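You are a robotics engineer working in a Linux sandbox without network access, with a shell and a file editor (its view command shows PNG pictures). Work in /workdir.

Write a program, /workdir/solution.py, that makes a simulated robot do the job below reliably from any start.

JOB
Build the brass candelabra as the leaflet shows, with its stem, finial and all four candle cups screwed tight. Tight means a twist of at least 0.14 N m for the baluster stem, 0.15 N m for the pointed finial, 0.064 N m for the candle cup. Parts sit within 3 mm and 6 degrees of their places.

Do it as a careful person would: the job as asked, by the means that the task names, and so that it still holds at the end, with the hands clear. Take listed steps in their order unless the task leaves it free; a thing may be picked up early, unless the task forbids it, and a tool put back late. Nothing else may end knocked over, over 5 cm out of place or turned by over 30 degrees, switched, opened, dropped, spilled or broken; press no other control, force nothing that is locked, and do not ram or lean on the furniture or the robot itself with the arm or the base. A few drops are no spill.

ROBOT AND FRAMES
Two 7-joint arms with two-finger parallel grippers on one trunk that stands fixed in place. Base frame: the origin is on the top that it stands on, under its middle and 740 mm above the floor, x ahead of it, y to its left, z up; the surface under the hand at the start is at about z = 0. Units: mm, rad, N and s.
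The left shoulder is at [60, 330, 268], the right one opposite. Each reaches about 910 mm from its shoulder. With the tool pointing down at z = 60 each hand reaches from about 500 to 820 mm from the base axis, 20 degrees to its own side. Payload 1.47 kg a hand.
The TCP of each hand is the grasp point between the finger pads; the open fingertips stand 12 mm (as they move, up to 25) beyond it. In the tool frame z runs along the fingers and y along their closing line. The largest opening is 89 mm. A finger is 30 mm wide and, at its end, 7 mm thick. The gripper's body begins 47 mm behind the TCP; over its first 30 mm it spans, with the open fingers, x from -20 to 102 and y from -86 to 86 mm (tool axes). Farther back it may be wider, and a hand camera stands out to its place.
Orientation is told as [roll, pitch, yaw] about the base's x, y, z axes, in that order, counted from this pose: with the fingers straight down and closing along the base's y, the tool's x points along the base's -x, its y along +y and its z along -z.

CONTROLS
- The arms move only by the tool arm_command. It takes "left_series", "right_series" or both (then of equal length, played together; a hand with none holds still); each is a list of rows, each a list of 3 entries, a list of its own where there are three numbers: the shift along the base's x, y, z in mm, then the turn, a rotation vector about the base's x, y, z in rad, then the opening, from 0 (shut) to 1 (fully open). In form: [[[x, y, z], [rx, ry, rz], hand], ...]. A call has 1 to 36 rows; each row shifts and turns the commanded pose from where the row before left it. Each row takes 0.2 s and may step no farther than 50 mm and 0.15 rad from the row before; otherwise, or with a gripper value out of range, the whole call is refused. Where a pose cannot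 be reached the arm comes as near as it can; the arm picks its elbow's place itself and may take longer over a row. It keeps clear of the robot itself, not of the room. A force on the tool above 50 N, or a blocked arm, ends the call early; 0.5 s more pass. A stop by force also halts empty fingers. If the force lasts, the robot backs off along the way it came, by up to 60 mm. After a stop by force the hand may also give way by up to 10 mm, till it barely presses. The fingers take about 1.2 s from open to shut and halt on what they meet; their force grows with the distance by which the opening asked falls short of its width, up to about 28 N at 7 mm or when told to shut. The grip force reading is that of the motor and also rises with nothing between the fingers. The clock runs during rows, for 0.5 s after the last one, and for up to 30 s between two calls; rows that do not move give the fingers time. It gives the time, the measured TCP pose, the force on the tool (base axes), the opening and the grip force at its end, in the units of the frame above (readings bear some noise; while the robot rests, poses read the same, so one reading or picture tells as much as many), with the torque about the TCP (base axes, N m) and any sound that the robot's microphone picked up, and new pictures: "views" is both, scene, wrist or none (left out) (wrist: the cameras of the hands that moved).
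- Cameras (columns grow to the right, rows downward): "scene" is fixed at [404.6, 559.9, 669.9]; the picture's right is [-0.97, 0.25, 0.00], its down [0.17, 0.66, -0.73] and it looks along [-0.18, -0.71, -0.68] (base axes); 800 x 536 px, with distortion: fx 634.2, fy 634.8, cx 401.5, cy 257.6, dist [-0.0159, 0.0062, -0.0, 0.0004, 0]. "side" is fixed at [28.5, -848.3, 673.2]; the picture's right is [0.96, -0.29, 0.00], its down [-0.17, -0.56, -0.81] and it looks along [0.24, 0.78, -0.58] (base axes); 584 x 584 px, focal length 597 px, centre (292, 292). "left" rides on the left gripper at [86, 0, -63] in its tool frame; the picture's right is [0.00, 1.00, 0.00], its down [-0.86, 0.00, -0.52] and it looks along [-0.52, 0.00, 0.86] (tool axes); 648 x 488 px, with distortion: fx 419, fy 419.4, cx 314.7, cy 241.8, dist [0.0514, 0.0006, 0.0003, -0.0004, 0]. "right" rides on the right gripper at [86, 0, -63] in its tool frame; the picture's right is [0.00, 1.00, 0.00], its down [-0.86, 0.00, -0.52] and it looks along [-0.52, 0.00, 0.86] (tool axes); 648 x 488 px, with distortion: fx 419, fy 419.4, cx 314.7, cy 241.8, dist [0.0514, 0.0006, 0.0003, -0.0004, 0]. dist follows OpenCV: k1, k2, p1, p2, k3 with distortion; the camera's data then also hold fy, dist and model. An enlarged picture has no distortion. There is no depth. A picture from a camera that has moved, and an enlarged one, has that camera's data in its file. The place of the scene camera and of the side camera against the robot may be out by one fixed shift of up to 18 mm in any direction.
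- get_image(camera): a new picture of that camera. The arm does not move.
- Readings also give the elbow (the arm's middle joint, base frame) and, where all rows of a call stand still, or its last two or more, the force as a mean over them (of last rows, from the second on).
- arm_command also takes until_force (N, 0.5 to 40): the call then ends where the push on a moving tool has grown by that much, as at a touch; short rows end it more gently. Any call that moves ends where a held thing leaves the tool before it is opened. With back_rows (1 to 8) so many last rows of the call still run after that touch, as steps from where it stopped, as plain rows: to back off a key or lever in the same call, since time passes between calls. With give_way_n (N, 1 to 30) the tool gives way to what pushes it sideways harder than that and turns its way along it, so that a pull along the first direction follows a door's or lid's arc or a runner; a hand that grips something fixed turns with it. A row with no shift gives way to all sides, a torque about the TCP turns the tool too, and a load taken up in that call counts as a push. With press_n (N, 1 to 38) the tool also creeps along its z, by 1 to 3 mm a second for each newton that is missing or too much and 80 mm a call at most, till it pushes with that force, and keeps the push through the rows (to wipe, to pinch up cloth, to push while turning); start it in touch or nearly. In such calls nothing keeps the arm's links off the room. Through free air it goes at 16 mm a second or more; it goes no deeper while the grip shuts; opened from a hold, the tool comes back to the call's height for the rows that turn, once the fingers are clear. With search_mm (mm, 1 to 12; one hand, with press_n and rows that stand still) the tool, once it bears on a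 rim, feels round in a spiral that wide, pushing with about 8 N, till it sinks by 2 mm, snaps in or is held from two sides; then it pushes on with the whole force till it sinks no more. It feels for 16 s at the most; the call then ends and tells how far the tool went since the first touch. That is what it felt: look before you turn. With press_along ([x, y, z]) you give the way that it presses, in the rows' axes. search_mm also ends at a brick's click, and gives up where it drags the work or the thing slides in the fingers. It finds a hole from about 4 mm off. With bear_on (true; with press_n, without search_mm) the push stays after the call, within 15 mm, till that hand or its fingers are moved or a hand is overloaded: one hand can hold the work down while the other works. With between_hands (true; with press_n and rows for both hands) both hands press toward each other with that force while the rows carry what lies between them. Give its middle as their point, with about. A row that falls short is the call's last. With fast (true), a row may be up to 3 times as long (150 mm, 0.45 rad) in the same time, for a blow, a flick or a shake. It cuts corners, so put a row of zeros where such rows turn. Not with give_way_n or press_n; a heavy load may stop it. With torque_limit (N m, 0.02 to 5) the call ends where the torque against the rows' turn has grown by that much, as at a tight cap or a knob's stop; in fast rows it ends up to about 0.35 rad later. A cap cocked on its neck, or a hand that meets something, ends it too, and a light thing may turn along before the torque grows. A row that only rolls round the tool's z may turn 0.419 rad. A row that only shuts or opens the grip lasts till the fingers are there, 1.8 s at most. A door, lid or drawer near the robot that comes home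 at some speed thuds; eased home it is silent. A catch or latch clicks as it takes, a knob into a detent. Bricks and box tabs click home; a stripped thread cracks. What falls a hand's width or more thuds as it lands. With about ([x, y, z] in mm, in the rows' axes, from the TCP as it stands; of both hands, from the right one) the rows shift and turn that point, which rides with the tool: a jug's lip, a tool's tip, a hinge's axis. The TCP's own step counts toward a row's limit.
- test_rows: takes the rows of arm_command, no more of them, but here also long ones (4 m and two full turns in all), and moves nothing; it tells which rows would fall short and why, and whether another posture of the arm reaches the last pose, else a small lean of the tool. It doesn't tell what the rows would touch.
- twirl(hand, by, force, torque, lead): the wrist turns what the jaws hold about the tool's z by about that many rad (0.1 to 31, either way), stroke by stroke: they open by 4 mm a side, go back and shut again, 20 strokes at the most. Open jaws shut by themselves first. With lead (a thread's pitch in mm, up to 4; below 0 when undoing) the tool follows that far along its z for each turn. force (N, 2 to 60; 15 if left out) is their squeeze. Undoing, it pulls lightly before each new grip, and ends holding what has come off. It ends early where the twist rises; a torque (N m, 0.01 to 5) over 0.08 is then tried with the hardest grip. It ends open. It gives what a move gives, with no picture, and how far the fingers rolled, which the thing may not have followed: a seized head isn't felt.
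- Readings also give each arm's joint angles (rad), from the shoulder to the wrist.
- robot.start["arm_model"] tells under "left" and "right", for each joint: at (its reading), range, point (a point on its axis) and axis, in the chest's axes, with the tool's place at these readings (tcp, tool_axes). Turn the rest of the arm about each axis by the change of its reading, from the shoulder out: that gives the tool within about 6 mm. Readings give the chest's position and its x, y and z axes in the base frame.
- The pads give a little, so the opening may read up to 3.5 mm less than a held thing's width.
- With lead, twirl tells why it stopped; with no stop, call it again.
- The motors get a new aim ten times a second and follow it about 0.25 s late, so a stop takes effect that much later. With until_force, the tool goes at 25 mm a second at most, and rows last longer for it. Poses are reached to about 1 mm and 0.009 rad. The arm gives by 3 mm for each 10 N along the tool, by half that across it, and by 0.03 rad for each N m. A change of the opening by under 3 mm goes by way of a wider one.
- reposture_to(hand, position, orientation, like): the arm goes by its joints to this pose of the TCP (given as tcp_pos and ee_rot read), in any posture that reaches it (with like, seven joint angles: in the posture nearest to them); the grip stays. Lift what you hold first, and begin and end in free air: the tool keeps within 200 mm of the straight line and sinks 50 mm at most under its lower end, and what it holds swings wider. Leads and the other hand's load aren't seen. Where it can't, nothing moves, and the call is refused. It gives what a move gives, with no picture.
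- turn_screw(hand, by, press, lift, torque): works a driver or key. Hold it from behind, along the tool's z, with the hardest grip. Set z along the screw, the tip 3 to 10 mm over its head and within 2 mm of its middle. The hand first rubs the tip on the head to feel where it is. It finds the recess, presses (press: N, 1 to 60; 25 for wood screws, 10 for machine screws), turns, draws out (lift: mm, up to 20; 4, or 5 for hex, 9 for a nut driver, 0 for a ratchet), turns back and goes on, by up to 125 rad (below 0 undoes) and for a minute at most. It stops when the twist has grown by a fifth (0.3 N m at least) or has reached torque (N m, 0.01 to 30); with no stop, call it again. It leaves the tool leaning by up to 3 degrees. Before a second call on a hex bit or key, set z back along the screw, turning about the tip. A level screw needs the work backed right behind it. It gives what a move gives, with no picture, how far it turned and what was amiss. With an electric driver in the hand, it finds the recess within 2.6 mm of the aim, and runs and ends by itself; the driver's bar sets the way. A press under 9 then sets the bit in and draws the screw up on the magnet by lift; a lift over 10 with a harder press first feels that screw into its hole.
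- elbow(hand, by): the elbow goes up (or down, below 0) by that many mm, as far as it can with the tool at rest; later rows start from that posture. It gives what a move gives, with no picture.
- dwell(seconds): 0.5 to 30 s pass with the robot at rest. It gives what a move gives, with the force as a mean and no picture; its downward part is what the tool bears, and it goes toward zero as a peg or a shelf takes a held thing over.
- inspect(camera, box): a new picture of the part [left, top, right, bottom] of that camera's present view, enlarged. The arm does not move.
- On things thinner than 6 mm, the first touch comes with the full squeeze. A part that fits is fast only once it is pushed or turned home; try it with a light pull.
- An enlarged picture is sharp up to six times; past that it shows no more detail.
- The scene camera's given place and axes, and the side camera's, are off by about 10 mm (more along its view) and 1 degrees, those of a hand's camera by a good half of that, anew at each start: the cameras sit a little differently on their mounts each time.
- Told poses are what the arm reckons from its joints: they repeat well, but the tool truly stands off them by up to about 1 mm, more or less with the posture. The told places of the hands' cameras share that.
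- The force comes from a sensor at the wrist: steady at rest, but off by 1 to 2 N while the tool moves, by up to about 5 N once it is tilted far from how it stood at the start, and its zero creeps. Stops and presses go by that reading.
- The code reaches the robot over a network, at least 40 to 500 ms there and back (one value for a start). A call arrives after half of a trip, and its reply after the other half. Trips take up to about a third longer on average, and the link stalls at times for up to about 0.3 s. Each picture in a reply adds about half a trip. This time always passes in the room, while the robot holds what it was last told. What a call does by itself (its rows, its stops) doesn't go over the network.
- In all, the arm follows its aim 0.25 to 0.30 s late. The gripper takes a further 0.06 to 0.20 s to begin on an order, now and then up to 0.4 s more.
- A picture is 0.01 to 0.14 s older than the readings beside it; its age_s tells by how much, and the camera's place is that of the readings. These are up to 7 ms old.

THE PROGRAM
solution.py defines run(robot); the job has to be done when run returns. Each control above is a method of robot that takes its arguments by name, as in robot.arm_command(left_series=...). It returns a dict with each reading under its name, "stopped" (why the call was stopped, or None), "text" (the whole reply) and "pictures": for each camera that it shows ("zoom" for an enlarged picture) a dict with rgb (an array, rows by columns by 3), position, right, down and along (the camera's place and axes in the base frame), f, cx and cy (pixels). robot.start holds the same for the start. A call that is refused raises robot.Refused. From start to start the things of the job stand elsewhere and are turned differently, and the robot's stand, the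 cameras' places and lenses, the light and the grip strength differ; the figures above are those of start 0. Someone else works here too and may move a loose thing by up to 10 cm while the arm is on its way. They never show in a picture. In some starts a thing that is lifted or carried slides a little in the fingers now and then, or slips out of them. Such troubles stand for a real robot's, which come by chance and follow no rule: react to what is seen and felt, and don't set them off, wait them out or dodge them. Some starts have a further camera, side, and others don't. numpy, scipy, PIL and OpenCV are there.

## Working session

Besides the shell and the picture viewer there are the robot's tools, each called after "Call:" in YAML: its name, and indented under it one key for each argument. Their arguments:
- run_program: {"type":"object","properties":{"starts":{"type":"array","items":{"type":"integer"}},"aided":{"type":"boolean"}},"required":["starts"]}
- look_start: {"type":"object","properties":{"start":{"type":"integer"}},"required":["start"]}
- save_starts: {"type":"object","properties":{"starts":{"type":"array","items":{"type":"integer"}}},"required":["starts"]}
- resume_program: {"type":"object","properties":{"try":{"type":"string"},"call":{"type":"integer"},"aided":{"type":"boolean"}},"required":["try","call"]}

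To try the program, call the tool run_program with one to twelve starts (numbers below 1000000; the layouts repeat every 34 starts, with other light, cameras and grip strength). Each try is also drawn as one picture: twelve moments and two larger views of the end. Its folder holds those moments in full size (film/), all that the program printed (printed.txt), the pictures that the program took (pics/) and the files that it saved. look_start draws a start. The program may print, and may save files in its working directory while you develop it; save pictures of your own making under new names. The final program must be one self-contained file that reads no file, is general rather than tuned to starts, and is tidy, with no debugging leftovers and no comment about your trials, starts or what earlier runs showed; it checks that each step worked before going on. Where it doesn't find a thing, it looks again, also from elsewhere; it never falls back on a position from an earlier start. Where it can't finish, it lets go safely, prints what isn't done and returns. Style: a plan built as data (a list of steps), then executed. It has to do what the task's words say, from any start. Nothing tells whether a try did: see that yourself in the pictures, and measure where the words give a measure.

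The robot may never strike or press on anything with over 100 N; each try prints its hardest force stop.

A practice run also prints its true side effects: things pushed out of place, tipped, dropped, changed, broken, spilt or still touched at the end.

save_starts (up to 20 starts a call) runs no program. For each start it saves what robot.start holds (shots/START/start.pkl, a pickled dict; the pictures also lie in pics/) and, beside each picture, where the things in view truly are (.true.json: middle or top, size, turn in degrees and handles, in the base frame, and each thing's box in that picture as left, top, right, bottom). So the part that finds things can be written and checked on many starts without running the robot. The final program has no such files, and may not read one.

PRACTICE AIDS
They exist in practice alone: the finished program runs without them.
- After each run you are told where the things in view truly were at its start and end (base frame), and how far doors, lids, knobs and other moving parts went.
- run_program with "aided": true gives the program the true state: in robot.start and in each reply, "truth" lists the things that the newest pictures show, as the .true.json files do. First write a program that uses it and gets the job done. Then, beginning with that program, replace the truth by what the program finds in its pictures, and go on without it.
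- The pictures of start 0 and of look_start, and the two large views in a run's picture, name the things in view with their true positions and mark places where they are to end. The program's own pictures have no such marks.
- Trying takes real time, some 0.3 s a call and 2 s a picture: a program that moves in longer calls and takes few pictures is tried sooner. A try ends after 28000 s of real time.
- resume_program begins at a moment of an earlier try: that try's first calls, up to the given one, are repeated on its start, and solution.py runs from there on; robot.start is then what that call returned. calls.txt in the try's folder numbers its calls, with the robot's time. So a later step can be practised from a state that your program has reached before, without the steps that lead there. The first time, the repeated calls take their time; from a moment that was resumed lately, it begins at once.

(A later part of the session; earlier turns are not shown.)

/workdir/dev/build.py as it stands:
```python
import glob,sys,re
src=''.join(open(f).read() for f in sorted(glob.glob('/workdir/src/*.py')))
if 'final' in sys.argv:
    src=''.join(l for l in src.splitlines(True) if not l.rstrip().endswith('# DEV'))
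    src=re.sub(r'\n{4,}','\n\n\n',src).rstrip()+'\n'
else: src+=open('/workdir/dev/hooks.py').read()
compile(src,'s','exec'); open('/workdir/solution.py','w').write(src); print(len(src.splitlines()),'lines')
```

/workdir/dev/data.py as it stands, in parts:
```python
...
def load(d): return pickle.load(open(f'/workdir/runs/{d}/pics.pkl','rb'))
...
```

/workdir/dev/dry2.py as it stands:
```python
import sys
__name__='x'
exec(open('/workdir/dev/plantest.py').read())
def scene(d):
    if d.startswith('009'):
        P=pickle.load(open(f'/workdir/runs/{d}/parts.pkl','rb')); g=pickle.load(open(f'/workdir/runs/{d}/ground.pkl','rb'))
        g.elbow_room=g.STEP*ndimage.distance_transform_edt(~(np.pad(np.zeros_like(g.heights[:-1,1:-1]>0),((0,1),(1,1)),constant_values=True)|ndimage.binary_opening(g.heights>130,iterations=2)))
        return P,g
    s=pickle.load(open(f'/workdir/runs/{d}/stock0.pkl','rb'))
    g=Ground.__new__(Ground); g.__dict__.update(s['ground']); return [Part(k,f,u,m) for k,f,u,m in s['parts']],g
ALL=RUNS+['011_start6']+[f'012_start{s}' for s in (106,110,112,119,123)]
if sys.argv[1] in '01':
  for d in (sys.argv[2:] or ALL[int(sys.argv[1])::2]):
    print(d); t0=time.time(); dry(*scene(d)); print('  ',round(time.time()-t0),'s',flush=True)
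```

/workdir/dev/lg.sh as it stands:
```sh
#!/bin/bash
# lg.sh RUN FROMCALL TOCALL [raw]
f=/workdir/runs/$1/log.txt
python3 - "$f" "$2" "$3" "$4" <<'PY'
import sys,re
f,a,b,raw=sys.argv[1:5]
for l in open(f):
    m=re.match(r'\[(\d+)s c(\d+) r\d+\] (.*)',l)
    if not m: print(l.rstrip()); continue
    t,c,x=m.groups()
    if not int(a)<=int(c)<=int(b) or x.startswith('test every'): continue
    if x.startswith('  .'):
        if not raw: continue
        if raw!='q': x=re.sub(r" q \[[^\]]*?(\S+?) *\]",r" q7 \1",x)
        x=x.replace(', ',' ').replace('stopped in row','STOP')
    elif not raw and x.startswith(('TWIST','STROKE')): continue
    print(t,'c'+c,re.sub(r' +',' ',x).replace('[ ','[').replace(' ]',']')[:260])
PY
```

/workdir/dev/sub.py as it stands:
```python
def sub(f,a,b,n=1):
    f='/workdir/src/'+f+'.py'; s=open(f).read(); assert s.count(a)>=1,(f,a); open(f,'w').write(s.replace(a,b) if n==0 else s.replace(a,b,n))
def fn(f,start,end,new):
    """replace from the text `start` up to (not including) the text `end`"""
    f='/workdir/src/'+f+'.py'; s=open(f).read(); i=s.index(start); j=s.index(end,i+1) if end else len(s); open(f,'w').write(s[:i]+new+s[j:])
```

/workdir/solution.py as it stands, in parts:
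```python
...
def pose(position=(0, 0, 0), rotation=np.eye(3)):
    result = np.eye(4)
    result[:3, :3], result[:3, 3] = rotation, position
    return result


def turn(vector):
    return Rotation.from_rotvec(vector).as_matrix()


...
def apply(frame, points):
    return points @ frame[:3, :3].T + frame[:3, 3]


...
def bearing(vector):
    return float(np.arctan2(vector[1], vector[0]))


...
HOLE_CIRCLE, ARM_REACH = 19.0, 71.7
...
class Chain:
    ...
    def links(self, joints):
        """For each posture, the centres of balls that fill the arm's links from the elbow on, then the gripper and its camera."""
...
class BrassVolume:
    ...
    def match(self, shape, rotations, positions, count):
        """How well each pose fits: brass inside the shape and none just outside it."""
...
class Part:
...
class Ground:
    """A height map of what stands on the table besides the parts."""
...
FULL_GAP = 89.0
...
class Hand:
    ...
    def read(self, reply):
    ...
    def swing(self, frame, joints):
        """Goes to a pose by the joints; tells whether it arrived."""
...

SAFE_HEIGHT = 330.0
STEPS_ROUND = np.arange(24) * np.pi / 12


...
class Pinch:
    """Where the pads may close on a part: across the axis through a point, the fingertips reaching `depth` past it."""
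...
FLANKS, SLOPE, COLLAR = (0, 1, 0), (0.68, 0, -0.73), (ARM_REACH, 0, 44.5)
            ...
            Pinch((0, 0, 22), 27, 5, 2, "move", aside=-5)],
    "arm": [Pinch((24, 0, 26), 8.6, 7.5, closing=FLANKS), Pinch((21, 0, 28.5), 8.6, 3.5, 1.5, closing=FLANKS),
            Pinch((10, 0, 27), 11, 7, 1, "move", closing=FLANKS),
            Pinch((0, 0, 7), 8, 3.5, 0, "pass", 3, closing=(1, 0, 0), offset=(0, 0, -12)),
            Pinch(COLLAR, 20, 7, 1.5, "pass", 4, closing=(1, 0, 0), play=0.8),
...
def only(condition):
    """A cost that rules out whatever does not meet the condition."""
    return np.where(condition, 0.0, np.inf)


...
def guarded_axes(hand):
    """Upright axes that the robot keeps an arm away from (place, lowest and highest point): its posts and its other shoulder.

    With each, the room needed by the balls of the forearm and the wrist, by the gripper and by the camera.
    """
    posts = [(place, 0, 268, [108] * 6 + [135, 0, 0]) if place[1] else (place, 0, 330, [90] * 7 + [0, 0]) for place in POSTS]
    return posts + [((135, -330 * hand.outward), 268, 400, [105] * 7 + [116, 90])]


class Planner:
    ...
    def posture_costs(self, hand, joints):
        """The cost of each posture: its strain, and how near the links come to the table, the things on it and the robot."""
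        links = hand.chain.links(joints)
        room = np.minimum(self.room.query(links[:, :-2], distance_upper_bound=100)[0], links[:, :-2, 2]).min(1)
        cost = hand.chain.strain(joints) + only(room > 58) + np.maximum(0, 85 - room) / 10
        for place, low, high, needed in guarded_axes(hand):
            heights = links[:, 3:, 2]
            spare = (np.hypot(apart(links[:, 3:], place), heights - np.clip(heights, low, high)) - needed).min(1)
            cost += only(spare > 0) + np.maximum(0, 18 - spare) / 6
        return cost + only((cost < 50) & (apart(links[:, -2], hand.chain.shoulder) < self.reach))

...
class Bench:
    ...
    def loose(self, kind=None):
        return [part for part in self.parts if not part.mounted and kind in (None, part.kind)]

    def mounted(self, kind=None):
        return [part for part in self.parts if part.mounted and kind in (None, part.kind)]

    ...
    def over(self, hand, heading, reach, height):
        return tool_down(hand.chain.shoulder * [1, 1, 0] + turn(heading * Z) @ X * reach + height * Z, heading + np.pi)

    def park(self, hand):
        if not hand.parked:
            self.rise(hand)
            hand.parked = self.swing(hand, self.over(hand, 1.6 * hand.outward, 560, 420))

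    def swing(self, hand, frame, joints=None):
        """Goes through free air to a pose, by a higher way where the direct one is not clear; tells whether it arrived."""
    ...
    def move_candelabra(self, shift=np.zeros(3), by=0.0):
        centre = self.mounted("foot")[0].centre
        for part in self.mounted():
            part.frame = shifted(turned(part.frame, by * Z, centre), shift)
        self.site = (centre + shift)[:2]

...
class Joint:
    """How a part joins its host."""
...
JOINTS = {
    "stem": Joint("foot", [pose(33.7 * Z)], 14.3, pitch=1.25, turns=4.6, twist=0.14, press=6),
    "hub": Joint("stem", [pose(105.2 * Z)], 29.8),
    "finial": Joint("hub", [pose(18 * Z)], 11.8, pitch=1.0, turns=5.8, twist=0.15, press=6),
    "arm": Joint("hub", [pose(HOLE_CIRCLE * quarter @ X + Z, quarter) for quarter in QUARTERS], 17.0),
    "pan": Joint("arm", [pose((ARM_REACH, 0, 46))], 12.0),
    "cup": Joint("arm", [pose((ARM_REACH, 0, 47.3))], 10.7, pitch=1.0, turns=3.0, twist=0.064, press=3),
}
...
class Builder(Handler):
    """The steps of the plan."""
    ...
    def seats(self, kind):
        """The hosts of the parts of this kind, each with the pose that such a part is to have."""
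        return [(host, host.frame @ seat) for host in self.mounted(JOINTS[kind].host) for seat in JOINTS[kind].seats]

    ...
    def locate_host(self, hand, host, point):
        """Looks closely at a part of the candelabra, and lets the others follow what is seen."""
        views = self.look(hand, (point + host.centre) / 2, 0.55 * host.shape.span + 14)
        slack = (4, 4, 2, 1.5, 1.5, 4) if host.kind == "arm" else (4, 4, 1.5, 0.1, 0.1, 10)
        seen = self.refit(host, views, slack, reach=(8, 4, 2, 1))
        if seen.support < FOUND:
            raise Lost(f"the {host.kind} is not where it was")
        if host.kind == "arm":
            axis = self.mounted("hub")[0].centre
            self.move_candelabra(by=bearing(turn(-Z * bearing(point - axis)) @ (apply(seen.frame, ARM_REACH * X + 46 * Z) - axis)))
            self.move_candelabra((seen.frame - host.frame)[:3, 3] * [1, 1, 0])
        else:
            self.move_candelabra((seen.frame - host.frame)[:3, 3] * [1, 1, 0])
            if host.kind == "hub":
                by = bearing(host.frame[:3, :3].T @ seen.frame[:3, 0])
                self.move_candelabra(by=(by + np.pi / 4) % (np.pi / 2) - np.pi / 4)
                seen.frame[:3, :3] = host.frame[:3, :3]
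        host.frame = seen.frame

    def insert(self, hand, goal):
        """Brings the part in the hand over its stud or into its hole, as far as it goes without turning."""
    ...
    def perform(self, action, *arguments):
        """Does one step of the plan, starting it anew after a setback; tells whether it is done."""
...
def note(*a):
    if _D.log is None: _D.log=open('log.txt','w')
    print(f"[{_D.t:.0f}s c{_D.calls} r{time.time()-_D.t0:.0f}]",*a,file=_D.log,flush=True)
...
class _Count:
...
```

```bash
cd /workdir && cp -r src dev/src_014 && cat > /tmp/e1.py <<'E'
exec(open('/workdir/dev/sub.py').read())
sub('j_bench','''            hand.parked = self.swing(hand, self.over(hand, 1.6 * hand.outward, 560, 420))''',
'''            hand.parked = self.swing(hand, self.over(hand, 1.6 * hand.outward, 360, 560)) or bool(hand.stopped)''')
sub('i_plan','''    return posts + [((135, -330 * hand.outward), 268, 400, [105] * 7 + [116, 90])]''',
'''    return posts + [((135, -330 * hand.outward), 268, 560, [105] * 7 + [116, 90])]''')
sub('i_plan','''SAFE_HEIGHT = 330.0
''','''SAFE_HEIGHT = 330.0
WALLS = np.array([700, 790])  # how far ahead and to the sides the links may go; the room beyond has not been looked at
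''')
sub('i_plan','''        for place, low, high, needed in guarded_axes(hand):''','''        spare = (WALLS - np.abs(links[..., :2])).min((1, 2))
        cost += only(spare > 0) + np.maximum(0, 60 - spare) / 20
        for place, low, high, needed in guarded_axes(hand):''')
sub('l_build','''"cup": Joint("arm", [pose((ARM_REACH, 0, 47.3))],''','''"cup": Joint("pan", [pose(1.3 * Z)],''')
fn('l_build','''        if host.kind == "arm":
            axis =''','''        host.frame = seen.frame

    def insert''','''        if host.kind in ("arm", "pan"):
            axis, tip = self.mounted("hub")[0].centre, JOINTS["pan"].seats[0][:3, 3] * (host.kind == "arm")
            self.move_candelabra(by=bearing(turn(-Z * bearing(apply(host.frame, tip) - axis)) @ (apply(seen.frame, tip) - axis)))
        self.move_candelabra((seen.frame - host.frame)[:3, 3] * [1, 1, 0])
        if host.kind == "hub":
            by = bearing(host.frame[:3, :3].T @ seen.frame[:3, 0])
            self.move_candelabra(by=(by + np.pi / 4) % (np.pi / 2) - np.pi / 4)
            seen.frame[:3, :3] = host.frame[:3, :3]
''')
sub('i_plan','''    "arm": [Pinch((24, 0, 26), 8.6, 7.5, closing=FLANKS), Pinch((21, 0, 28.5), 8.6, 3.5, 1.5, closing=FLANKS),
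            Pinch((10, 0, 27), 11, 7, 1, "move", closing=FLANKS),
''','''    "arm": [Pinch((11.5, 0, 27), 11, 5.5, closing=FLANKS), Pinch((24, 0, 26), 8.6, 7.5, 3, closing=FLANKS),
            Pinch((21, 0, 28.5), 8.6, 3.5, 2, "move", closing=FLANKS),
''')
E
python3 /tmp/e1.py; cat > dev/resume_hook.py <<'E'

# ---- resume harness
import re
def restore(b,run,upto):
    d=pickle.load(open(f'/workdir/runs/{run}/stock0.pkl','rb'))
    b.parts=[Part(k,f,s,m) for k,f,s,m in d['parts']]; b.ground=Ground.__new__(Ground); b.ground.__dict__.update(d['ground']); b.stale=False; b.surveys=1
    for h in b.hands: h.lens.__dict__.update(d['lens'][h.side]); h.opening=float(h.gap)/FULL_GAP
    L=[l for l in open(f'/workdir/runs/{run}/log.txt') if re.match(r'\[\d+s c(\d+)',l) and int(re.match(r'\[\d+s c(\d+)',l).group(1))<=upto]
    def last(kind):
        n=[int(re.search(r'FIT (\d+)',l).group(1)) for l in L if re.search(r'FIT \d+ '+kind,l)][-3:]
        return pickle.load(open(f'/workdir/runs/{run}/fits/{n[0]:03d}.pkl','rb'))['seen']
    fin=last('finial'); xy=fin[:2,3]; hub=last('hub')
    for k,z in (('foot',0),('stem',33.7),('hub',138.9),('finial',156.9)):
        p=b.loose(k)[0]; p.mounted=p.tight=p.checked=True; p.frame=pose((*xy,z),hub[:3,:3] if k=='hub' else np.eye(3))
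    b.site=xy
def run(robot):
    class R(_Count): pass
    r=_Count(robot); s0=pickle.load(open(f'/workdir/shots/{int(RUN.split("start")[1])%34}/start.pkl','rb'))
    r.start=dict(robot.start); r.start.setdefault('arm_model',s0['arm_model']); r.start['pictures']=s0['pictures']
    b=Builder(r); restore(b,RUN,CALL)
    try:
        for c in (1,2,3,4):
            note('STEP',('mount','arm',c)); b.perform('mount','arm',c)
        for k in range(ROUNDS):
            b.mounted('arm')[k%4].mounted=False
            note('STEP',('mount','arm',4)); b.perform('mount','arm',4)
        for kind in MORE:
            for c in (1,2,3,4):
                note('STEP',('mount',kind,c)); b.perform('mount',kind,c)
        b.perform('withdraw')
    except Exception: note(traceback.format_exc()); raise
E
cat >> dev/build.py <<'E'
if 'resume' in sys.argv:
    src+=open('/workdir/dev/resume_hook.py').read()+'\n'+sys.argv[2]+'\n'
    compile(src,'s','exec'); open('/workdir/solution.py','w').write(src)
E
python3 dev/build.py resume "RUN,CALL,ROUNDS,MORE='014_start157',308,6,()"; sed -n 305,312p runs/014_start157/calls.txt | cut -c1-150; THR=3.5 timeout 500 python3 dev/dry2.py 0 009_start0 009_start17 012_start110
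```

```text
2069 lines
305 587.2 s arm_command
306 587.4 s inspect
307 589.4 s arm_command
308 589.8 s inspect
309 591.5 s arm_command
310 595.6 s reposture_to
311 600.5 s reposture_to
312 600.8 s test_rows
009_start0
   SITE [247.84 -24.51  24.05] 4.3104463 [260.   4.] 2.666088
   PICK cup [397. -56.  21.] tilt 0 pinch 0 cost 1.1 fetch l[397. -56.  45.] lean 0 c0.0 bring l[ 340. -200.   45.] lean 0 c1.1
   PICK foot [248. -25.  24.] tilt 0 pinch 0 cost 0.0 fetch l[248. -25.  60.] lean 0 c0.0 bring l[260.   4.  60.] lean 0 c0.0
   PICK arm [102.  24.  41.] tilt 21 pinch 4 cost 7.0 fetch l[109.  46.  84.] lean 15 c0.1 bring l[473. 316.  62.] lean 15 c4.9
   PICK pan [ 158. -319.   21.] tilt 0 pinch 0 cost 6.6 fetch l[ 166. -320.   38.] lean 30 c2.0 bring l[197. -67. 208.] lean 30 c1.3
   12 s
009_start17
   SITE [322.19  46.5   24.06] 3.0 [356.  64.] 1.6903707
   PICK foot [322.  47.  24.] tilt 0 pinch 0 cost 0.0 fetch l[322.  47.  60.] lean 0 c0.0 bring l[356.  64.  60.] lean 0 c0.0
   PICK arm [349. -75.  18.] tilt 57 pinch 3 cost 5.6 fetch l[ 311. -104.   28.] lean 1 c0.0 bring l[522. 322.  30.] lean 25 c5.5
   PICK arm [142.  21.  29.] tilt 1 pinch 0 cost 5.4 fetch r[115.  19.  47.] lean 1 c2.1 bring r[363.  94. 186.] lean 0 c1.5
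   PICK arm [500. 360.   9.] tilt 82 pinch 3 cost 1.3 fetch l[516. 312.  28.] lean 0 c0.0 bring l[359.  43. 305.] lean 82 c1.3
   PICK cup [ 135. -244.   21.] tilt 0 pinch 0 cost 2.1 fetch l[ 137. -242.   44.] lean 15 c0.2 bring l[ 201. -123.   44.] lean 15 c0.8
   12 s
012_start110
   SITE [317.21 138.6   24.08] 3.5 [320. 208.] 3.4988837
   PICK foot [317. 139.  24.] tilt 0 pinch 0 cost 0.0 fetch r[317. 139.  60.] lean 0 c0.0 bring r[320. 208.  60.] lean 0 c0.0
   PICK arm [135. 244.  29.] tilt 1 pinch 4 cost 10.1 fetch r[162. 262.  62.] lean 14 c2.0 bring r[414.   0.  62.] lean 15 c6.6
   PICK arm [213. 368.   8.] tilt 81 pinch 4 cost 6.5 fetch l[233. 405.  32.] lean 14 c1.6 bring l[414.  -2. 354.] lean 81 c1.1
   16 s
```

Call:
resume_program:
  try: "014_start157"
  call: 308

```text
start 157: the program crashed; ended at 3304 s after 1479 calls; force stops 0; side effects: cs arm2 is still touched; picture: runs/015_start157/film.png
truly, at the start (base frame, mm): candelabra foot middle [341.0, -56.0, 24.0], turned -11.0 degrees; arm hub middle [390.0, 119.0, 9.0], turned 43.0 degrees; scroll arm middle [472.0, 312.0, 12.0], turned -47.0 degrees; drip pan middle [214.0, -192.0, 21.0], turned -88.0 degrees; scroll arm middle [166.0, 65.0, 28.0], turned -111.0 degrees; drip pan middle [216.0, -272.0, 21.0], turned -88.0 degrees; scroll arm middle [129.0, 207.0, 28.0], turned -10.0 degrees; drip pan middle [294.0, -190.0, 21.0], turned -88.0 degrees; scroll arm middle [307.0, 125.0, 28.0], turned 36.0 degrees; drip pan middle [296.0, -270.0, 21.0], turned -88.0 degrees; baluster stem middle [309.0, 65.0, 68.0], turned 0.0 degrees; pointed finial middle [375.0, -277.0, 34.0], turned -32.0 degrees; candle cup middle [444.0, -263.0, 21.0], turned -19.0 degrees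; candle cup middle [150.0, -186.0, 21.0], turned -174.0 degrees; candle cup middle [444.0, -85.0, 21.0], turned -97.0 degrees; candle cup middle [445.0, 23.0, 21.0], turned -43.0 degrees
truly, at the end (base frame, mm): candelabra foot middle [288.0, -21.0, 24.0], turned -16.0 degrees; arm hub middle [288.0, -21.0, 148.0], turned -157.0 degrees; scroll arm middle [235.0, -43.0, 167.0], turned -157.0 degrees; drip pan middle [214.0, -192.0, 21.0], turned -88.0 degrees; scroll arm middle [500.0, 540.0, 28.0], turned -150.0 degrees; drip pan middle [216.0, -272.0, 21.0], turned -88.0 degrees; scroll arm middle [341.0, 1.0, 240.0], turned 22.0 degrees; drip pan middle [294.0, -190.0, 21.0], turned -88.0 degrees; scroll arm middle [310.0, -74.0, 167.0], turned -67.0 degrees; drip pan middle [296.0, -270.0, 21.0], turned -88.0 degrees; baluster stem middle [288.0, -21.0, 102.0], turned -19.0 degrees; pointed finial middle [288.0, -21.0, 191.0], turned 135.0 degrees; candle cup middle [444.0, -263.0, 21.0], turned -19.0 degrees; candle cup middle [150.0, -186.0, 21.0], turned -174.0 degrees; candle cup middle [444.0, -85.0, 21.0], turned -97.0 degrees; candle cup middle [445.0, 23.0, 21.0], turned -43.0 degrees
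arm', 2): the arm cannot be fitted as it is held
mount('arm', 2): the arm cannot be fitted as it is held
mount('arm', 2): the arm is no longer where it was
mount('arm', 2): the arm has slipped out of the fingers
mount('arm', 2): the arm cannot be fitted as it is held
mount('arm', 2): the arm cannot be fitted as it is held
mount('arm', 3): the arm cannot be fitted as it is held
mount('arm', 3): the arm cannot be fitted as it is held
mount('arm', 3): the arm is no longer where it was
mount('arm', 3): the arm cannot be fitted as it is held
mount('arm', 4): the arm cannot be fitted as it is held
mount('arm', 4): the arm is no longer where it was
mount('arm', 4): the arm cannot be fitted as it is held
mount('arm', 4): there is no way to bring the arm there
mount('arm', 4): there is no way to bring the arm there
mount('arm', 4): there is no way to bring the arm there
mount('arm', 4): there is no way to bring the arm there
mount('arm', 4): there is no way to bring the arm there
mount('arm', 4): there is no way to bring the arm there
mount('arm', 4): there is no way to bring the arm there
mount('arm', 4): there is no way to bring the arm there
mount('arm', 4): there is no way to bring the arm there
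mount('arm', 4): there is no way to bring the arm there
mount('arm', 4): there is no way to bring the arm there
mount('arm', 4): there is no way to bring the arm there
mount('arm', 4): there is no way to bring the arm there
mount('arm', 4): there is no way to bring the arm there
mount('arm', 4): there is no way to bring the arm there
mount('arm', 4): there is no way to bring the arm there
mount('arm', 4): there is no way to bring the arm there
mount('arm', 4): there is no way to bring the arm there
mount('arm', 4): there is no way to bring the arm there
mount('arm', 4): there is no way to bring the arm there
mount('arm', 4): there is no way to bring the arm there
mount('arm', 4): there is no way to bring the arm there
mount('arm', 4): there is no way to bring the arm there
mount('arm', 4): there is no way to bring the arm there
mount('arm', 4): there is no way to bring the arm there
Traceback (most recent call last):
  File "solution.py", line 2094, in run
    b.mounted('arm')[k%4].mounted=False
    ~~~~~~~~~~~~~~~~^^^^^
IndexError: list index out of range
```

```bash
cd /workdir; dev/lg.sh 015_start157 0 900 | grep -v "test \|refused" | cut -c1-180 | head -150
```

```text
590 c0 STEP ('mount', 'arm', 1)
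591 c1 PICK arm [307. 126. 29.] tilt 0 pinch 0 cost 1.5 fetch r[285. 110. 47.] lean 0 c0.0 bring r[306. -46. 186.] lean 0 c1.5
606 c10 FIT 1 arm at [275.99 103.86 0.35] moved [0.25 0.38 0.03] [0.17 0.27 0.19] support 0.45
619 c15 BRING r[305. -46. 185.] lean 0 c1.6
627 c20 HOLD 2 arm at [298.03 -36.75 210.23] moved [1.05 -0.07 -0.07] [0.51 -1.81 -0.07] support 0.41
632 c25 FIT 3 hub at [286.96 -20.72 138.45] moved [-0.74 0.47 -0.45] [2.26 -0.33 76.57] support 0.34
641 c29 SINK 3.0 [0.7 1.6 -0.8] [0.3 0.12]
643 c30 SINK 2.3 [-0.1 1. -1.4] [0.5 0.22]
645 c31 SINK 1.1 [-0.6 0.5 -1.3] [0.5 0.52]
653 c38 FIT 4 arm at [294.4 -37.78 139.53] moved [0.72 -0.01 -0.44] [1.11 1.04 0.22] support 0.48
653 c38 FIT 5 arm at [294.38 -37.63 139.79] moved [0.72 0.1 -8.73] [1.18 1.07 0.23] support 0.48
653 c38 FIT 6 arm at [294.85 -39.52 154.47] moved [0.22 -0.45 -0.42] [-1.13 -1.72 0.94] support 0.1
653 c38 SEAT arm [0.07 0.48 0.52] 1.5 0.48
653 c38 STEP ('mount', 'arm', 2)
655 c39 PICK arm [164. 65. 29.] tilt 1 pinch 0 cost 1.5 fetch r[174. 90. 46.] lean 1 c0.0 bring r[315. -9. 185.] lean 0 c1.5
664 c47 FIT 7 arm at [177.97 100.58 0.13] moved [0.15 -0.01 0.01] [0.17 0.05 -0.44] support 0.44
677 c52 BRING r[315. -9. 186.] lean 0 c1.6
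685 c57 HOLD 8 arm at [303.99 -13.45 210.27] moved [0.92 0.16 -0.31] [-0.52 -1.41 -0.23] support 0.25
697 c62 FIT 9 hub at [287.1 -20.35 138.09] moved [0.09 0.3 -0.36] [0.46 -0.34 0.02] support 0.33
697 c62 SETBACK mount ('arm', 2) the arm cannot be fitted as it is held
697 c62 BRING r[517. -327. 48.] lean 0 c6.6
704 c67 HOLD 10 arm at [505.77 -319.59 54.62] moved [0.54 0.09 2.64] [-0.09 1.49 0.08] support 0.45
714 c72 PICK arm [129. 207. 29.] tilt 2 pinch 0 cost 6.6 fetch l[113. 210. 44.] lean 30 c1.8 bring l[485. 448. 44.] lean 30 c3.4
735 c81 FIT 11 arm at [91.7 212.81 0.53] moved [0.04 -0.39 0.02] [1.75 -0.23 0.79] support 0.42
747 c86 BRING l[485. 449. 45.] lean 30 c3.4
758 c91 HOLD 12 arm at [467.02 459.03 54.01] moved [0.32 0.04 -0.06] [0.2 -1.62 0.06] support 0.54
768 c96 PICK arm [500. 440. 29.] tilt 0 pinch 0 cost 1.5 fetch l[477. 453. 47.] lean 0 c0.0 bring l[315. -9. 185.] lean 0 c1.5
777 c104 FIT 13 arm at [467.65 458.48 0.1] moved [0.27 -0.06 -0.17] [-0.07 -0.7 0.24] support 0.46
789 c109 BRING l[259. -32. 185.] lean 0 c1.4
796 c114 HOLD 14 arm at [270.32 -27.51 209.6] moved [0.44 -0.11 0.22] [-0.04 -1.1 0.1] support 0.33
806 c119 FIT 15 hub at [287.74 -21.23 138.29] moved [0.59 -0.96 0.2] [0.47 -0.32 -0.11] support 0.35
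806 c119 SETBACK mount ('arm', 2) the arm cannot be fitted as it is held
806 c119 BRING l[526. 440. 47.] lean 0 c2.6
814 c124 HOLD 16 arm at [539.33 439.8 57.85] moved [4.23 -0.11 -5.3] [-0.29 -4.11 0.12] support 0.37
828 c129 PICK arm [473. 313. 12.] tilt 93 pinch 3 cost 2.8 fetch l[423. 317. 36.] lean 2 c0.0 bring l[413. -1. 300.] lean 93 c1.3
839 c137 FIT 17 arm at [426.2 321.54 14.79] moved [-0.12 0.31 -0.03] [-0.01 -0.04 0.1] support 0.41
851 c142 BRING l[413. -1. 300.] lean 93 c1.3
860 c147 HOLD 18 arm at [402.22 -20.09 331.2] moved [-0.54 0.13 0.99] [-0.31 -0.08 0.57] support 0.5
862 c148 PICK arm [370. 0. 335.] tilt 0 pinch 0 cost 1.5 fetch r[393. -13. 353.] lean 0 c0.0 bring r[316. -9. 185.] lean 0 c1.5
873 c156 FIT 19 arm at [402.15 -17.93 305.12] moved [-0.74 1.25 -1.18] [-0.19 0.22 -0.14] support 0.4
889 c163 BRING r[316. -9. 185.] lean 0 c1.4
904 c170 HOLD 20 arm at [317.9 -8.09 219.49] moved [-3.08 -0.18 -18.43] [0.12 -17.22 -0.72] support 0.34
914 c175 FIT 21 hub at [287.17 -20.35 138.15] moved [-0.62 0.81 -0.14] [0.46 -0.34 0.05] support 0.32
914 c175 SETBACK mount ('arm', 2) the arm cannot be fitted as it is held
914 c175 BRING r[214. 155. 38.] lean 17 c7.8
926 c180 HOLD 22 arm at [226.55 133.47 51.82] moved [4.7 0.14 15.8] [0.08 14.38 0.62] support 0.43
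940 c185 PICK arm [200. 180. 29.] tilt 0 pinch 0 cost 1.5 fetch r[213. 157. 47.] lean 0 c0.0 bring r[315. -9. 185.] lean 0 c1.5
948 c193 FIT 23 arm at [217.37 148.19 0.29] moved [-1.11 0.93 -0.13] [0.28 0.5 -0.24] support 0.45
961 c198 BRING r[259. -32. 186.] lean 0 c1.3
968 c203 HOLD 24 arm at [269.05 -28.09 209.8] moved [0.44 0.01 0.18] [0.29 -1.85 -0.36] support 0.39
973 c208 FIT 25 hub at [286.59 -20.66 137.98] moved [-0.57 -0.22 -0.17] [2.29 -0.62 89.83] support 0.33
973 c208 SETBACK mount ('arm', 2) the arm cannot be fitted as it is held
973 c208 BRING r[174. 180. 47.] lean 0 c7.3
981 c213 HOLD 26 arm at [160.13 178.94 54.96] moved [0.87 -0.08 2.06] [0.33 1.53 -0.01] support 0.43
1112 c293 FIT 27 foot at [287.09 -20.2 0.14] moved [0.51 0.47 0.14] [-0.02 0.04 -0.] support 0.41
1112 c293 STOCK 16 [('pan', [215, -270, 20], 0, 0.26), ('pan', [296, -268, 20], 0, 0.25), ('pan', [294, -188, 20], 0, 0.23), ('pan', [213, -191, 21], 0, 0.23), ('cup', [444, -261, 
1112 c293 PICK arm [200. 180. 29.] tilt 0 pinch 0 cost 1.5 fetch r[174. 180. 47.] lean 0 c0.0 bring r[315. -9. 185.] lean 0 c1.5
1142 c296 PICK arm [200. 180. 29.] tilt 0 pinch 0 cost 3.7 fetch r[174. 180. 47.] lean 0 c0.0 bring r[315. -9. 185.] lean 0 c1.5
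1147 c298 PICK arm [200. 180. 29.] tilt 0 pinch 0 cost 6.6 fetch l[179. 180. 46.] lean 15 c1.4 bring l[481. 371. 46.] lean 15 c4.6
1167 c307 FIT 28 arm at [162.53 180.06 0.36] moved [0.16 0.09 -0.04] [0.56 -0.16 -0.17] support 0.43
1179 c312 BRING l[482. 371. 47.] lean 15 c4.6
1191 c317 HOLD 29 arm at [464.75 378.69 56.42] moved [0.33 -0.33 0.83] [0.34 1.89 0.22] support 0.43
1201 c322 PICK arm [499. 361. 29.] tilt 0 pinch 0 cost 1.5 fetch l[477. 374. 47.] lean 0 c0.0 bring l[315. -9. 185.] lean 0 c1.5
1209 c330 FIT 30 arm at [466.96 379.31 0.18] moved [0.14 -0.38 -0.17] [-0.28 -0.6 0.07] support 0.46
1222 c335 BRING l[259. -32. 185.] lean 0 c1.5
1228 c340 HOLD 31 arm at [270.63 -26.84 210.03] moved [0.34 -0.18 1.4] [0.15 0.82 0.17] support 0.37
1233 c345 FIT 32 hub at [287.72 -21.32 138.31] moved [0.58 -1.19 0.33] [0.46 -0.32 0.29] support 0.34
1233 c345 SETBACK mount ('arm', 2) the arm cannot be fitted as it is held
1233 c345 BRING l[527. 360. 47.] lean 0 c4.3
1241 c350 HOLD 33 arm at [541.25 359.88 57.46] moved [3.75 -0.03 -3.14] [-0.08 -1.35 0.15] support 0.45
1254 c355 PICK arm [540. -338. 29.] tilt 0 pinch 0 cost 1.5 fetch r[517. -325. 47.] lean 0 c0.0 bring r[316. -10. 185.] lean 0 c1.5
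1268 c364 FIT 34 arm at [507.67 -320.17 0.48] moved [0.17 -0.98 0.02] [0.48 -0.2 0.06] support 0.46
1280 c369 BRING r[316. -10. 185.] lean 0 c1.5
1286 c374 HOLD 35 arm at [306.15 -14.57 210.22] moved [0.32 -0.23 -0.58] [0.39 -1.31 0.3] support 0.29
1295 c379 FIT 36 hub at [287.09 -20.45 138.16] moved [-0.63 0.87 -0.15] [-0.01 -0.05 -0.01] support 0.31
1295 c379 SETBACK mount ('arm', 2) the arm cannot be fitted as it is held
1295 c379 BRING r[517. -327. 47.] lean 0 c6.7
1304 c384 HOLD 37 arm at [506.42 -321.47 54.37] moved [0.33 -0.19 0.07] [0.46 -1.55 0.26] support 0.42
1314 c389 PICK arm [541. -341. 29.] tilt 0 pinch 0 cost 1.6 fetch r[517. -328. 47.] lean 0 c0.0 bring r[315. -9. 185.] lean 0 c1.5
1322 c397 FIT 38 arm at [508.38 -321.19 0.34] moved [0.57 0.61 -0.09] [-0.25 -0.27 -0.16] support 0.44
1334 c402 BRING r[259. -32. 185.] lean 0 c1.6
1343 c407 HOLD 39 arm at [269.32 -27.62 209.62] moved [0.6 -0.16 -0.16] [0.04 -1.87 0.01] support 0.4
1348 c412 FIT 40 hub at [286.59 -20.48 138.18] moved [-0.55 -0.1 0.02] [0.46 -0.33 -0.02] support 0.34
1348 c412 SETBACK mount ('arm', 2) the arm cannot be fitted as it is held
1348 c412 BRING r[517. -327. 46.] lean 0 c6.7
1357 c417 HOLD 41 arm at [506.26 -320.57 54.53] moved [0.47 -0.03 0.81] [0.12 0.05 0.2] support 0.41
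1367 c422 PICK arm [540. -340. 29.] tilt 0 pinch 0 cost 1.5 fetch r[517. -326. 47.] lean 0 c0.0 bring r[315. -9. 185.] lean 0 c1.5
1375 c430 FIT 42 arm at [507.4 -320.04 0.38] moved [0.23 0.54 -0.02] [0.23 -0.23 -0.09] support 0.45
1387 c435 BRING r[258. -32. 186.] lean 0 c1.3
1396 c440 HOLD 43 arm at [270.09 -28.01 209.8] moved [0.93 0.24 2.25] [0.17 1.65 0.07] support 0.36
1401 c445 FIT 44 hub at [286.44 -20.39 138.] moved [-0.21 0.01 -0.18] [0.46 -0.33 -0.06] support 0.33
1401 c445 SETBACK mount ('arm', 2) the arm cannot be fitted as it is held
1401 c445 BRING r[517. -327. 49.] lean 2 c6.8
1410 c450 HOLD 45 arm at [506.1 -321.08 55.77] moved [-0.35 -0.08 0.33] [0.27 1.03 0.02] support 0.45
1542 c530 FIT 46 foot at [286.98 -20.03 0.3] moved [0.56 0.34 0.3] [0.04 0.04 0.] support 0.4
1738 c641 FIT 47 foot at [286.56 -20.26 0.44] moved [-0.41 -0.23 0.44] [0. 0.01 0.] support 0.56
1738 c641 STOCK 16 [('pan', [291, -188, 21], 0, 0.33), ('pan', [295, -267, 21], 0, 0.32), ('pan', [213, -191, 23], 0, 0.29), ('pan', [215, -270, 22], 0, 0.27), ('cup', [444, 23, 21
1738 c641 PICK arm [554. -317. 9.] tilt 80 pinch 3 cost 1.3 fetch r[504. -324. 27.] lean 0 c0.0 bring r[359. -43. 305.] lean 80 c1.2
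1779 c649 FIT 48 arm at [506.48 -320.7 3.76] moved [-0.07 -0.91 -0.77] [-1.5 0.56 -0.52] support 0.43
1792 c654 BRING r[359. -43. 306.] lean 80 c1.2
1798 c659 HOLD 49 arm at [342.91 -26.92 328.78] moved [2.62 -0.26 1.31] [-0.43 0.82 0.82] support 0.4
1800 c660 PICK arm [370. -1. 335.] tilt 0 pinch 0 cost 2.2 fetch l[352. -19. 353.] lean 0 c0.0 bring l[315. -9. 185.] lean 0 c1.5
1811 c668 FIT 50 arm at [342.29 -27.8 306.72] moved [-1.11 -0.29 0.23] [0.31 0.13 0.24] support 0.47
1827 c675 BRING l[315. -9. 185.] lean 0 c1.4
1835 c681 HOLD 51 arm at [304.37 -12.42 211.11] moved [-0.12 -0.18 -0.95] [0.17 -0.66 0.13] support 0.33
1844 c686 FIT 52 hub at [287.92 -21.06 138.33] moved [1.31 -0.88 0.34] [0.47 -0.33 0.61] support 0.35
1844 c686 SETBACK mount ('arm', 2) the arm cannot be fitted as it is held
1844 c686 BRING l[523. 553. 47.] lean 0 c4.7
1853 c691 HOLD 53 arm at [532.01 558.38 56.52] moved [-0.31 -0.03 -1.19] [-0.09 -0.29 0.] support 0.27
1868 c696 PICK arm [496. 359. 29.] tilt 2 pinch 0 cost 1.5 fetch l[523. 360. 47.] lean 2 c0.0 bring l[316. -9. 185.] lean 0 c1.5
1878 c704 FIT 54 arm at [534.53 359.96 0.08] moved [0.38 0.56 -0.01] [1.65 0.01 -0.35] support 0.45
1890 c709 BRING l[316. -9. 186.] lean 0 c1.5
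1897 c714 HOLD 55 arm at [305.77 -13.59 210.45] moved [0.53 0.1 0.04] [0.05 -0.94 0.01] support 0.36
1902 c719 FIT 56 hub at [287.66 -21.33 138.51] moved [-0.27 -0.26 0.17] [-0. -0.03 0.01] support 0.33
1902 c719 SETBACK mount ('arm', 2) the arm cannot be fitted as it is held
1902 c719 BRING l[527. 360. 47.] lean 0 c4.2
1910 c724 HOLD 57 arm at [540.47 359.99 58.64] moved [3.64 -0.31 -3.1] [0.08 -0.66 0.12] support 0.45
1923 c729 PICK arm [500. 360. 29.] tilt 0 pinch 0 cost 1.5 fetch l[527. 360. 47.] lean 0 c0.0 bring l[316. -9. 185.] lean 0 c1.5
1931 c737 FIT 58 arm at [533.39 349.89 0.45] moved [-2.39 -6.58 2.39] [-7.75 4.3 1.16] support 0.07
1931 c737 SETBACK mount ('arm', 2) the arm is no longer where it was
2052 c813 FIT 59 foot at [287.01 -20.24 0.18] moved [-0.63 1.11 0.18] [-0.03 0.03 0.] support 0.41
2052 c813 STOCK 16 [('pan', [215, -270, 20], 0, 0.27), ('pan', [213, -191, 21], 0, 0.24), ('pan', [296, -268, 20], 0, 0.24), ('pan', [294, -188, 20], 0, 0.23), ('cup', [444, -83, 2
2052 c813 PICK arm [497. 326. 13.] tilt 70 pinch 4 cost 7.7 fetch l[464. 318. 34.] lean 30 c0.4 bring l[359. 36. 348.] lean 100 c1.4
2086 c822 FIT 60 arm at [533.79 355.21 3.16] moved [0.04 0.09 -0.58] [1.28 0.99 -0.03] support 0.41
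2096 c825 TOUCH 1.6087336895117264 [-0.22 -1.93 -3.18]
2100 c828 BRING l[362. 39. 347.] lean 100 c1.4
2104 c830 SETBACK mount ('arm', 2) the arm has slipped out of the fingers
  File "solution.py", line 2094, in run
    b.mounted('arm')[k%4].mounted=False
    ~~~~~~~~~~~~~~~~^^^^^
IndexError: list index out of range
```

```bash
cd /workdir && grep -v "  \. \|test every" runs/015_start157/log.txt | awk 'NR>150' | cut -c1-190 | grep -v "^\[[0-9]*s c[0-9]* r[0-9]*\] FIT .* arm" | head -120
```

```text
[2400s c986 r3365] BRING r[ 534. -355.   42.] lean 9 c6.9
[2412s c991 r3379] HOLD 71 arm at [ 527.64 -358.7    54.4 ] moved [-0.54 -0.24 -0.  ] [ 0.1  -1.45 -0.11] support 0.37
[2424s c998 r3391] PICK arm [ 560. -340.   29.] tilt 0 pinch 0 cost 1.5 fetch r[ 537. -353.   47.] lean 0 c0.0 bring r[315.  -9. 185.] lean 0 c1.5
[2446s c1011 r3409] BRING r[314.  -9. 185.] lean 0 c1.7
[2457s c1016 r3427] HOLD 73 arm at [314.73  -9.38 214.72] moved [ -5.29  -0.34 -10.17] [  0.14 -10.42  -0.04] support 0.4
[2466s c1021 r3439] FIT 74 hub at [286.99 -20.24 138.07] moved [ 0.08  0.07 -0.03] [ 0.46 -0.34  0.08] support 0.33
[2466s c1021 r3439] SETBACK mount ('arm', 3) the arm cannot be fitted as it is held
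[2466s c1021 r3439] BRING r[ 533. -355.   42.] lean 10 c6.9
[2478s c1026 r3456] HOLD 75 arm at [ 526.34 -359.31   57.07] moved [ 0.25 -0.26 -0.53] [ 0.1   0.21 -0.06] support 0.32
[2491s c1031 r3469] PICK arm [ 561. -340.   29.] tilt 0 pinch 0 cost 1.5 fetch r[ 538. -353.   47.] lean 0 c0.0 bring r[315.  -8. 185.] lean 0 c1.5
[2512s c1044 r3489] BRING r[315.  -8. 185.] lean 0 c1.4
[2523s c1049 r3507] HOLD 77 arm at [313.09  -9.46 217.45] moved [ -3.68  -0.14 -13.29] [  0.03 -10.49  -0.29] support 0.37
[2532s c1054 r3519] FIT 78 hub at [286.98 -20.29 138.15] moved [-0.06 -0.12  0.08] [ 0.46 -0.34 -0.01] support 0.32
[2532s c1054 r3519] SETBACK mount ('arm', 3) the arm cannot be fitted as it is held
[2532s c1054 r3519] BRING r[ 535. -354.   39.] lean 10 c6.9
[2544s c1059 r3533] HOLD 79 arm at [ 526.14 -358.91   55.06] moved [-0.06 -0.07  0.5 ] [-0.04 -0.02  0.21] support 0.35
[2556s c1066 r3544] PICK arm [ 560. -340.   29.] tilt 0 pinch 0 cost 1.5 fetch r[ 537. -353.   47.] lean 0 c0.0 bring r[315.  -8. 185.] lean 0 c1.5
[2564s c1074 r3553] SETBACK mount ('arm', 3) the arm is no longer where it was
[2685s c1150 r3677] FIT 81 foot at [287.06 -20.19   0.24] moved [0.09 0.11 0.24] [-0.03  0.03 -0.  ] support 0.42
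[2685s c1150 r3701] STOCK 16 [('pan', [215, -270, 20], 0, 0.27), ('pan', [213, -191, 21], 0, 0.24), ('pan', [296, -268, 20], 0, 0.24), ('pan', [293, -188, 20], 0, 0.22), ('cup', [444, -83, 2
[2685s c1150 r3703] PICK arm [ 567. -364.    8.] tilt 83 pinch 5 cost 9.0 fetch r[ 599. -353.   28.] lean 0 c1.1 bring r[359. -37. 345.] lean 83 c1.3
[2735s c1163 r3737] BRING r[359. -37. 345.] lean 83 c1.3
[2744s c1168 r3747] HOLD 83 arm at [390.75  32.81 331.1 ] moved [-0.29  0.    4.03] [-0.83 -6.45  0.65] support 0.35
[2746s c1169 r3748] PICK arm [371.  -1. 335.] tilt 0 pinch 0 cost 3.0 fetch l[390.  18. 353.] lean 0 c0.0 bring l[315.  -8. 185.] lean 0 c1.5
[2774s c1184 r3778] BRING l[315.  -8. 185.] lean 0 c1.4
[2786s c1190 r3796] HOLD 85 arm at [304.81 -12.49 210.11] moved [ 0.16  0.02 -0.84] [ 0.05 -1.77 -0.26] support 0.31
[2795s c1195 r3807] FIT 86 hub at [287.86 -21.43 138.47] moved [ 0.79 -1.23  0.31] [-0.   -0.03  0.6 ] support 0.33
[2795s c1195 r3807] SETBACK mount ('arm', 3) the arm cannot be fitted as it is held
[2795s c1195 r3807] BRING l[527. 360.  47.] lean 0 c4.2
[2803s c1200 r3821] HOLD 87 arm at [537.97 359.87  55.73] moved [ 0.37  0.04 -0.37] [-0.1  -0.68 -0.29] support 0.34
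[2937s c1280 r3956] FIT 88 foot at [287.46 -20.28   0.35] moved [-0.4   1.16  0.35] [-0.03  0.    0.  ] support 0.4
[2937s c1280 r3976] STOCK 16 [('pan', [215, -270, 20], 0, 0.27), ('pan', [213, -191, 21], 0, 0.24), ('pan', [296, -268, 20], 0, 0.24), ('pan', [294, -188, 20], 0, 0.22), ('cup', [444, -83, 2
[2937s c1280 r3977] PICK arm [501. 360.  29.] tilt 2 pinch 0 cost 1.5 fetch l[527. 360.  47.] lean 2 c0.0 bring l[316.  -9. 185.] lean 0 c1.5
[2984s c1294 r4015] BRING l[259. -32. 186.] lean 0 c1.2
[2991s c1299 r4025] HOLD 90 arm at [269.69 -28.06 211.28] moved [-0.25 -0.15 -0.1 ] [ 0.32 -0.57  0.52] support 0.43
[2996s c1304 r4034] FIT 91 hub at [287.72 -21.26 138.38] moved [ 0.21 -1.06 -0.08] [ 0.46 -0.32  0.12] support 0.34
[3006s c1308 r4047] SINK 0.5 [1.2 0.  0.9] [0.36 0.2 ]
[3014s c1315 r4059] SEAT arm [ 0.97  0.25 -0.04] 1.4 0.45
[3014s c1315 r4059] STEP ('mount', 'arm', 4)
[3016s c1316 r4061] PICK arm [496. 439.  29.] tilt 2 pinch 0 cost 1.5 fetch l[523. 440.  47.] lean 2 c0.0 bring l[316.  -9. 185.] lean 0 c1.5
[3038s c1329 r4081] BRING l[316.  -9. 185.] lean 0 c1.2
[3045s c1334 r4095] HOLD 96 arm at [304.18 -13.99 210.16] moved [ 0.79 -0.05  1.94] [0.17 2.12 0.07] support 0.29
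[3054s c1339 r4106] FIT 97 hub at [287.96 -21.43 138.58] moved [ 0.19 -0.24  0.2 ] [ 0.47 -0.32  1.04] support 0.36
[3054s c1339 r4106] SETBACK mount ('arm', 4) the arm cannot be fitted as it is held
[3054s c1339 r4107] BRING l[526. 400.  48.] lean 2 c1.9
[3062s c1344 r4116] HOLD 98 arm at [540.38 399.69  57.06] moved [ 1.69 -0.03 -0.21] [-0.02  2.39 -0.01] support 0.35
[3072s c1349 r4127] PICK arm [500. 400.  29.] tilt 0 pinch 0 cost 1.5 fetch l[526. 400.  47.] lean 0 c0.0 bring l[316.  -9. 185.] lean 0 c1.5
[3081s c1357 r4137] SETBACK mount ('arm', 4) the arm is no longer where it was
[3200s c1433 r4270] FIT 100 foot at [287.04 -19.96   0.33] moved [-0.9   1.45  0.33] [0.05 0.04 0.  ] support 0.4
[3200s c1433 r4292] STOCK 16 [('pan', [295, -268, 20], 0, 0.23), ('pan', [293, -188, 20], 0, 0.24), ('pan', [216, -270, 21], 0, 0.23), ('pan', [213, -191, 21], 0, 0.23), ('cup', [443, -261, 
[3200s c1433 r4293] PICK arm [497. 425.   8.] tilt 81 pinch 3 cost 1.3 fetch l[536. 393.  26.] lean 0 c0.0 bring l[359.  43. 305.] lean 81 c1.2
[3249s c1447 r4337] BRING l[360.  43. 304.] lean 81 c1.2
[3257s c1452 r4351] HOLD 102 arm at [342.7   26.85 331.2 ] moved [ 0.74 -0.04  0.94] [ 0.31 -0.12 -0.42] support 0.48
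[3259s c1453 r4353] PICK arm [369.   0. 335.] tilt 0 pinch 0 cost 1.6 fetch r[351.  19. 352.] lean 0 c0.0 bring r[315.  -8. 185.] lean 0 c1.5
[3285s c1468 r4389] BRING r[316.  -8. 186.] lean 0 c1.3
[3294s c1474 r4415] HOLD 104 arm at [304.27 -12.57 212.28] moved [ 0.1  -0.07 -1.49] [-0.05 -1.02  0.26] support 0.24
[3303s c1479 r4434] FIT 105 hub at [287.04 -20.11 138.23] moved [-0.04 -0.22 -0.34] [ 0.46 -0.33  0.29] support 0.35
[3303s c1479 r4434] SETBACK mount ('arm', 4) the arm cannot be fitted as it is held
[3303s c1479 r4434] SETBACK mount ('arm', 4) there is no way to bring the arm there
[3303s c1479 r4434] SETBACK mount ('arm', 4) there is no way to bring the arm there
[3303s c1479 r4434] SETBACK mount ('arm', 4) there is no way to bring the arm there
[3303s c1479 r4434] SETBACK mount ('arm', 4) there is no way to bring the arm there
[3303s c1479 r4434] SETBACK mount ('arm', 4) there is no way to bring the arm there
[3303s c1479 r4434] SETBACK mount ('arm', 4) there is no way to bring the arm there
[3303s c1479 r4435] SETBACK mount ('arm', 4) there is no way to bring the arm there
[3303s c1479 r4435] SETBACK mount ('arm', 4) there is no way to bring the arm there
[3303s c1479 r4435] SETBACK mount ('arm', 4) there is no way to bring the arm there
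[3303s c1479 r4435] SETBACK mount ('arm', 4) there is no way to bring the arm there
[3303s c1479 r4435] SETBACK mount ('arm', 4) there is no way to bring the arm there
[3303s c1479 r4435] STEP ('mount', 'arm', 4)
[3303s c1479 r4435] SETBACK mount ('arm', 4) there is no way to bring the arm there
[3303s c1479 r4435] SETBACK mount ('arm', 4) there is no way to bring the arm there
[3303s c1479 r4436] SETBACK mount ('arm', 4) there is no way to bring the arm there
[3303s c1479 r4436] SETBACK mount ('arm', 4) there is no way to bring the arm there
[3303s c1479 r4436] SETBACK mount ('arm', 4) there is no way to bring the arm there
[3303s c1479 r4436] SETBACK mount ('arm', 4) there is no way to bring the arm there
[3303s c1479 r4436] SETBACK mount ('arm', 4) there is no way to bring the arm there
[3303s c1479 r4436] SETBACK mount ('arm', 4) there is no way to bring the arm there
[3303s c1479 r4436] SETBACK mount ('arm', 4) there is no way to bring the arm there
[3303s c1479 r4437] SETBACK mount ('arm', 4) there is no way to bring the arm there
[3303s c1479 r4437] SETBACK mount ('arm', 4) there is no way to bring the arm there
[3303s c1479 r4437] SETBACK mount ('arm', 4) there is no way to bring the arm there
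[3303s c1479 r4437] SETBACK mount ('arm', 4) there is no way to bring the arm there
[3303s c1479 r4437] SETBACK mount ('arm', 4) there is no way to bring the arm there
[3303s c1479 r4437] Traceback (most recent call last):
  File "solution.py", line 2094, in run
    b.mounted('arm')[k%4].mounted=False
    ~~~~~~~~~~~~~~~~^^^^^
IndexError: list index out of range
```

```bash
cd /workdir && python3 - <<'E'
import cv2,numpy as np,glob
ims=[cv2.imread(glob.glob(f'runs/015_start157/fits/{n:03d}_*.jpg')[0]) for n in (2,16,20,22,33,57)]
cv2.imwrite('view/a.png',np.vstack([np.hstack(ims[:3]),np.hstack(ims[3:])]))
E
```

```text
(no output)
```

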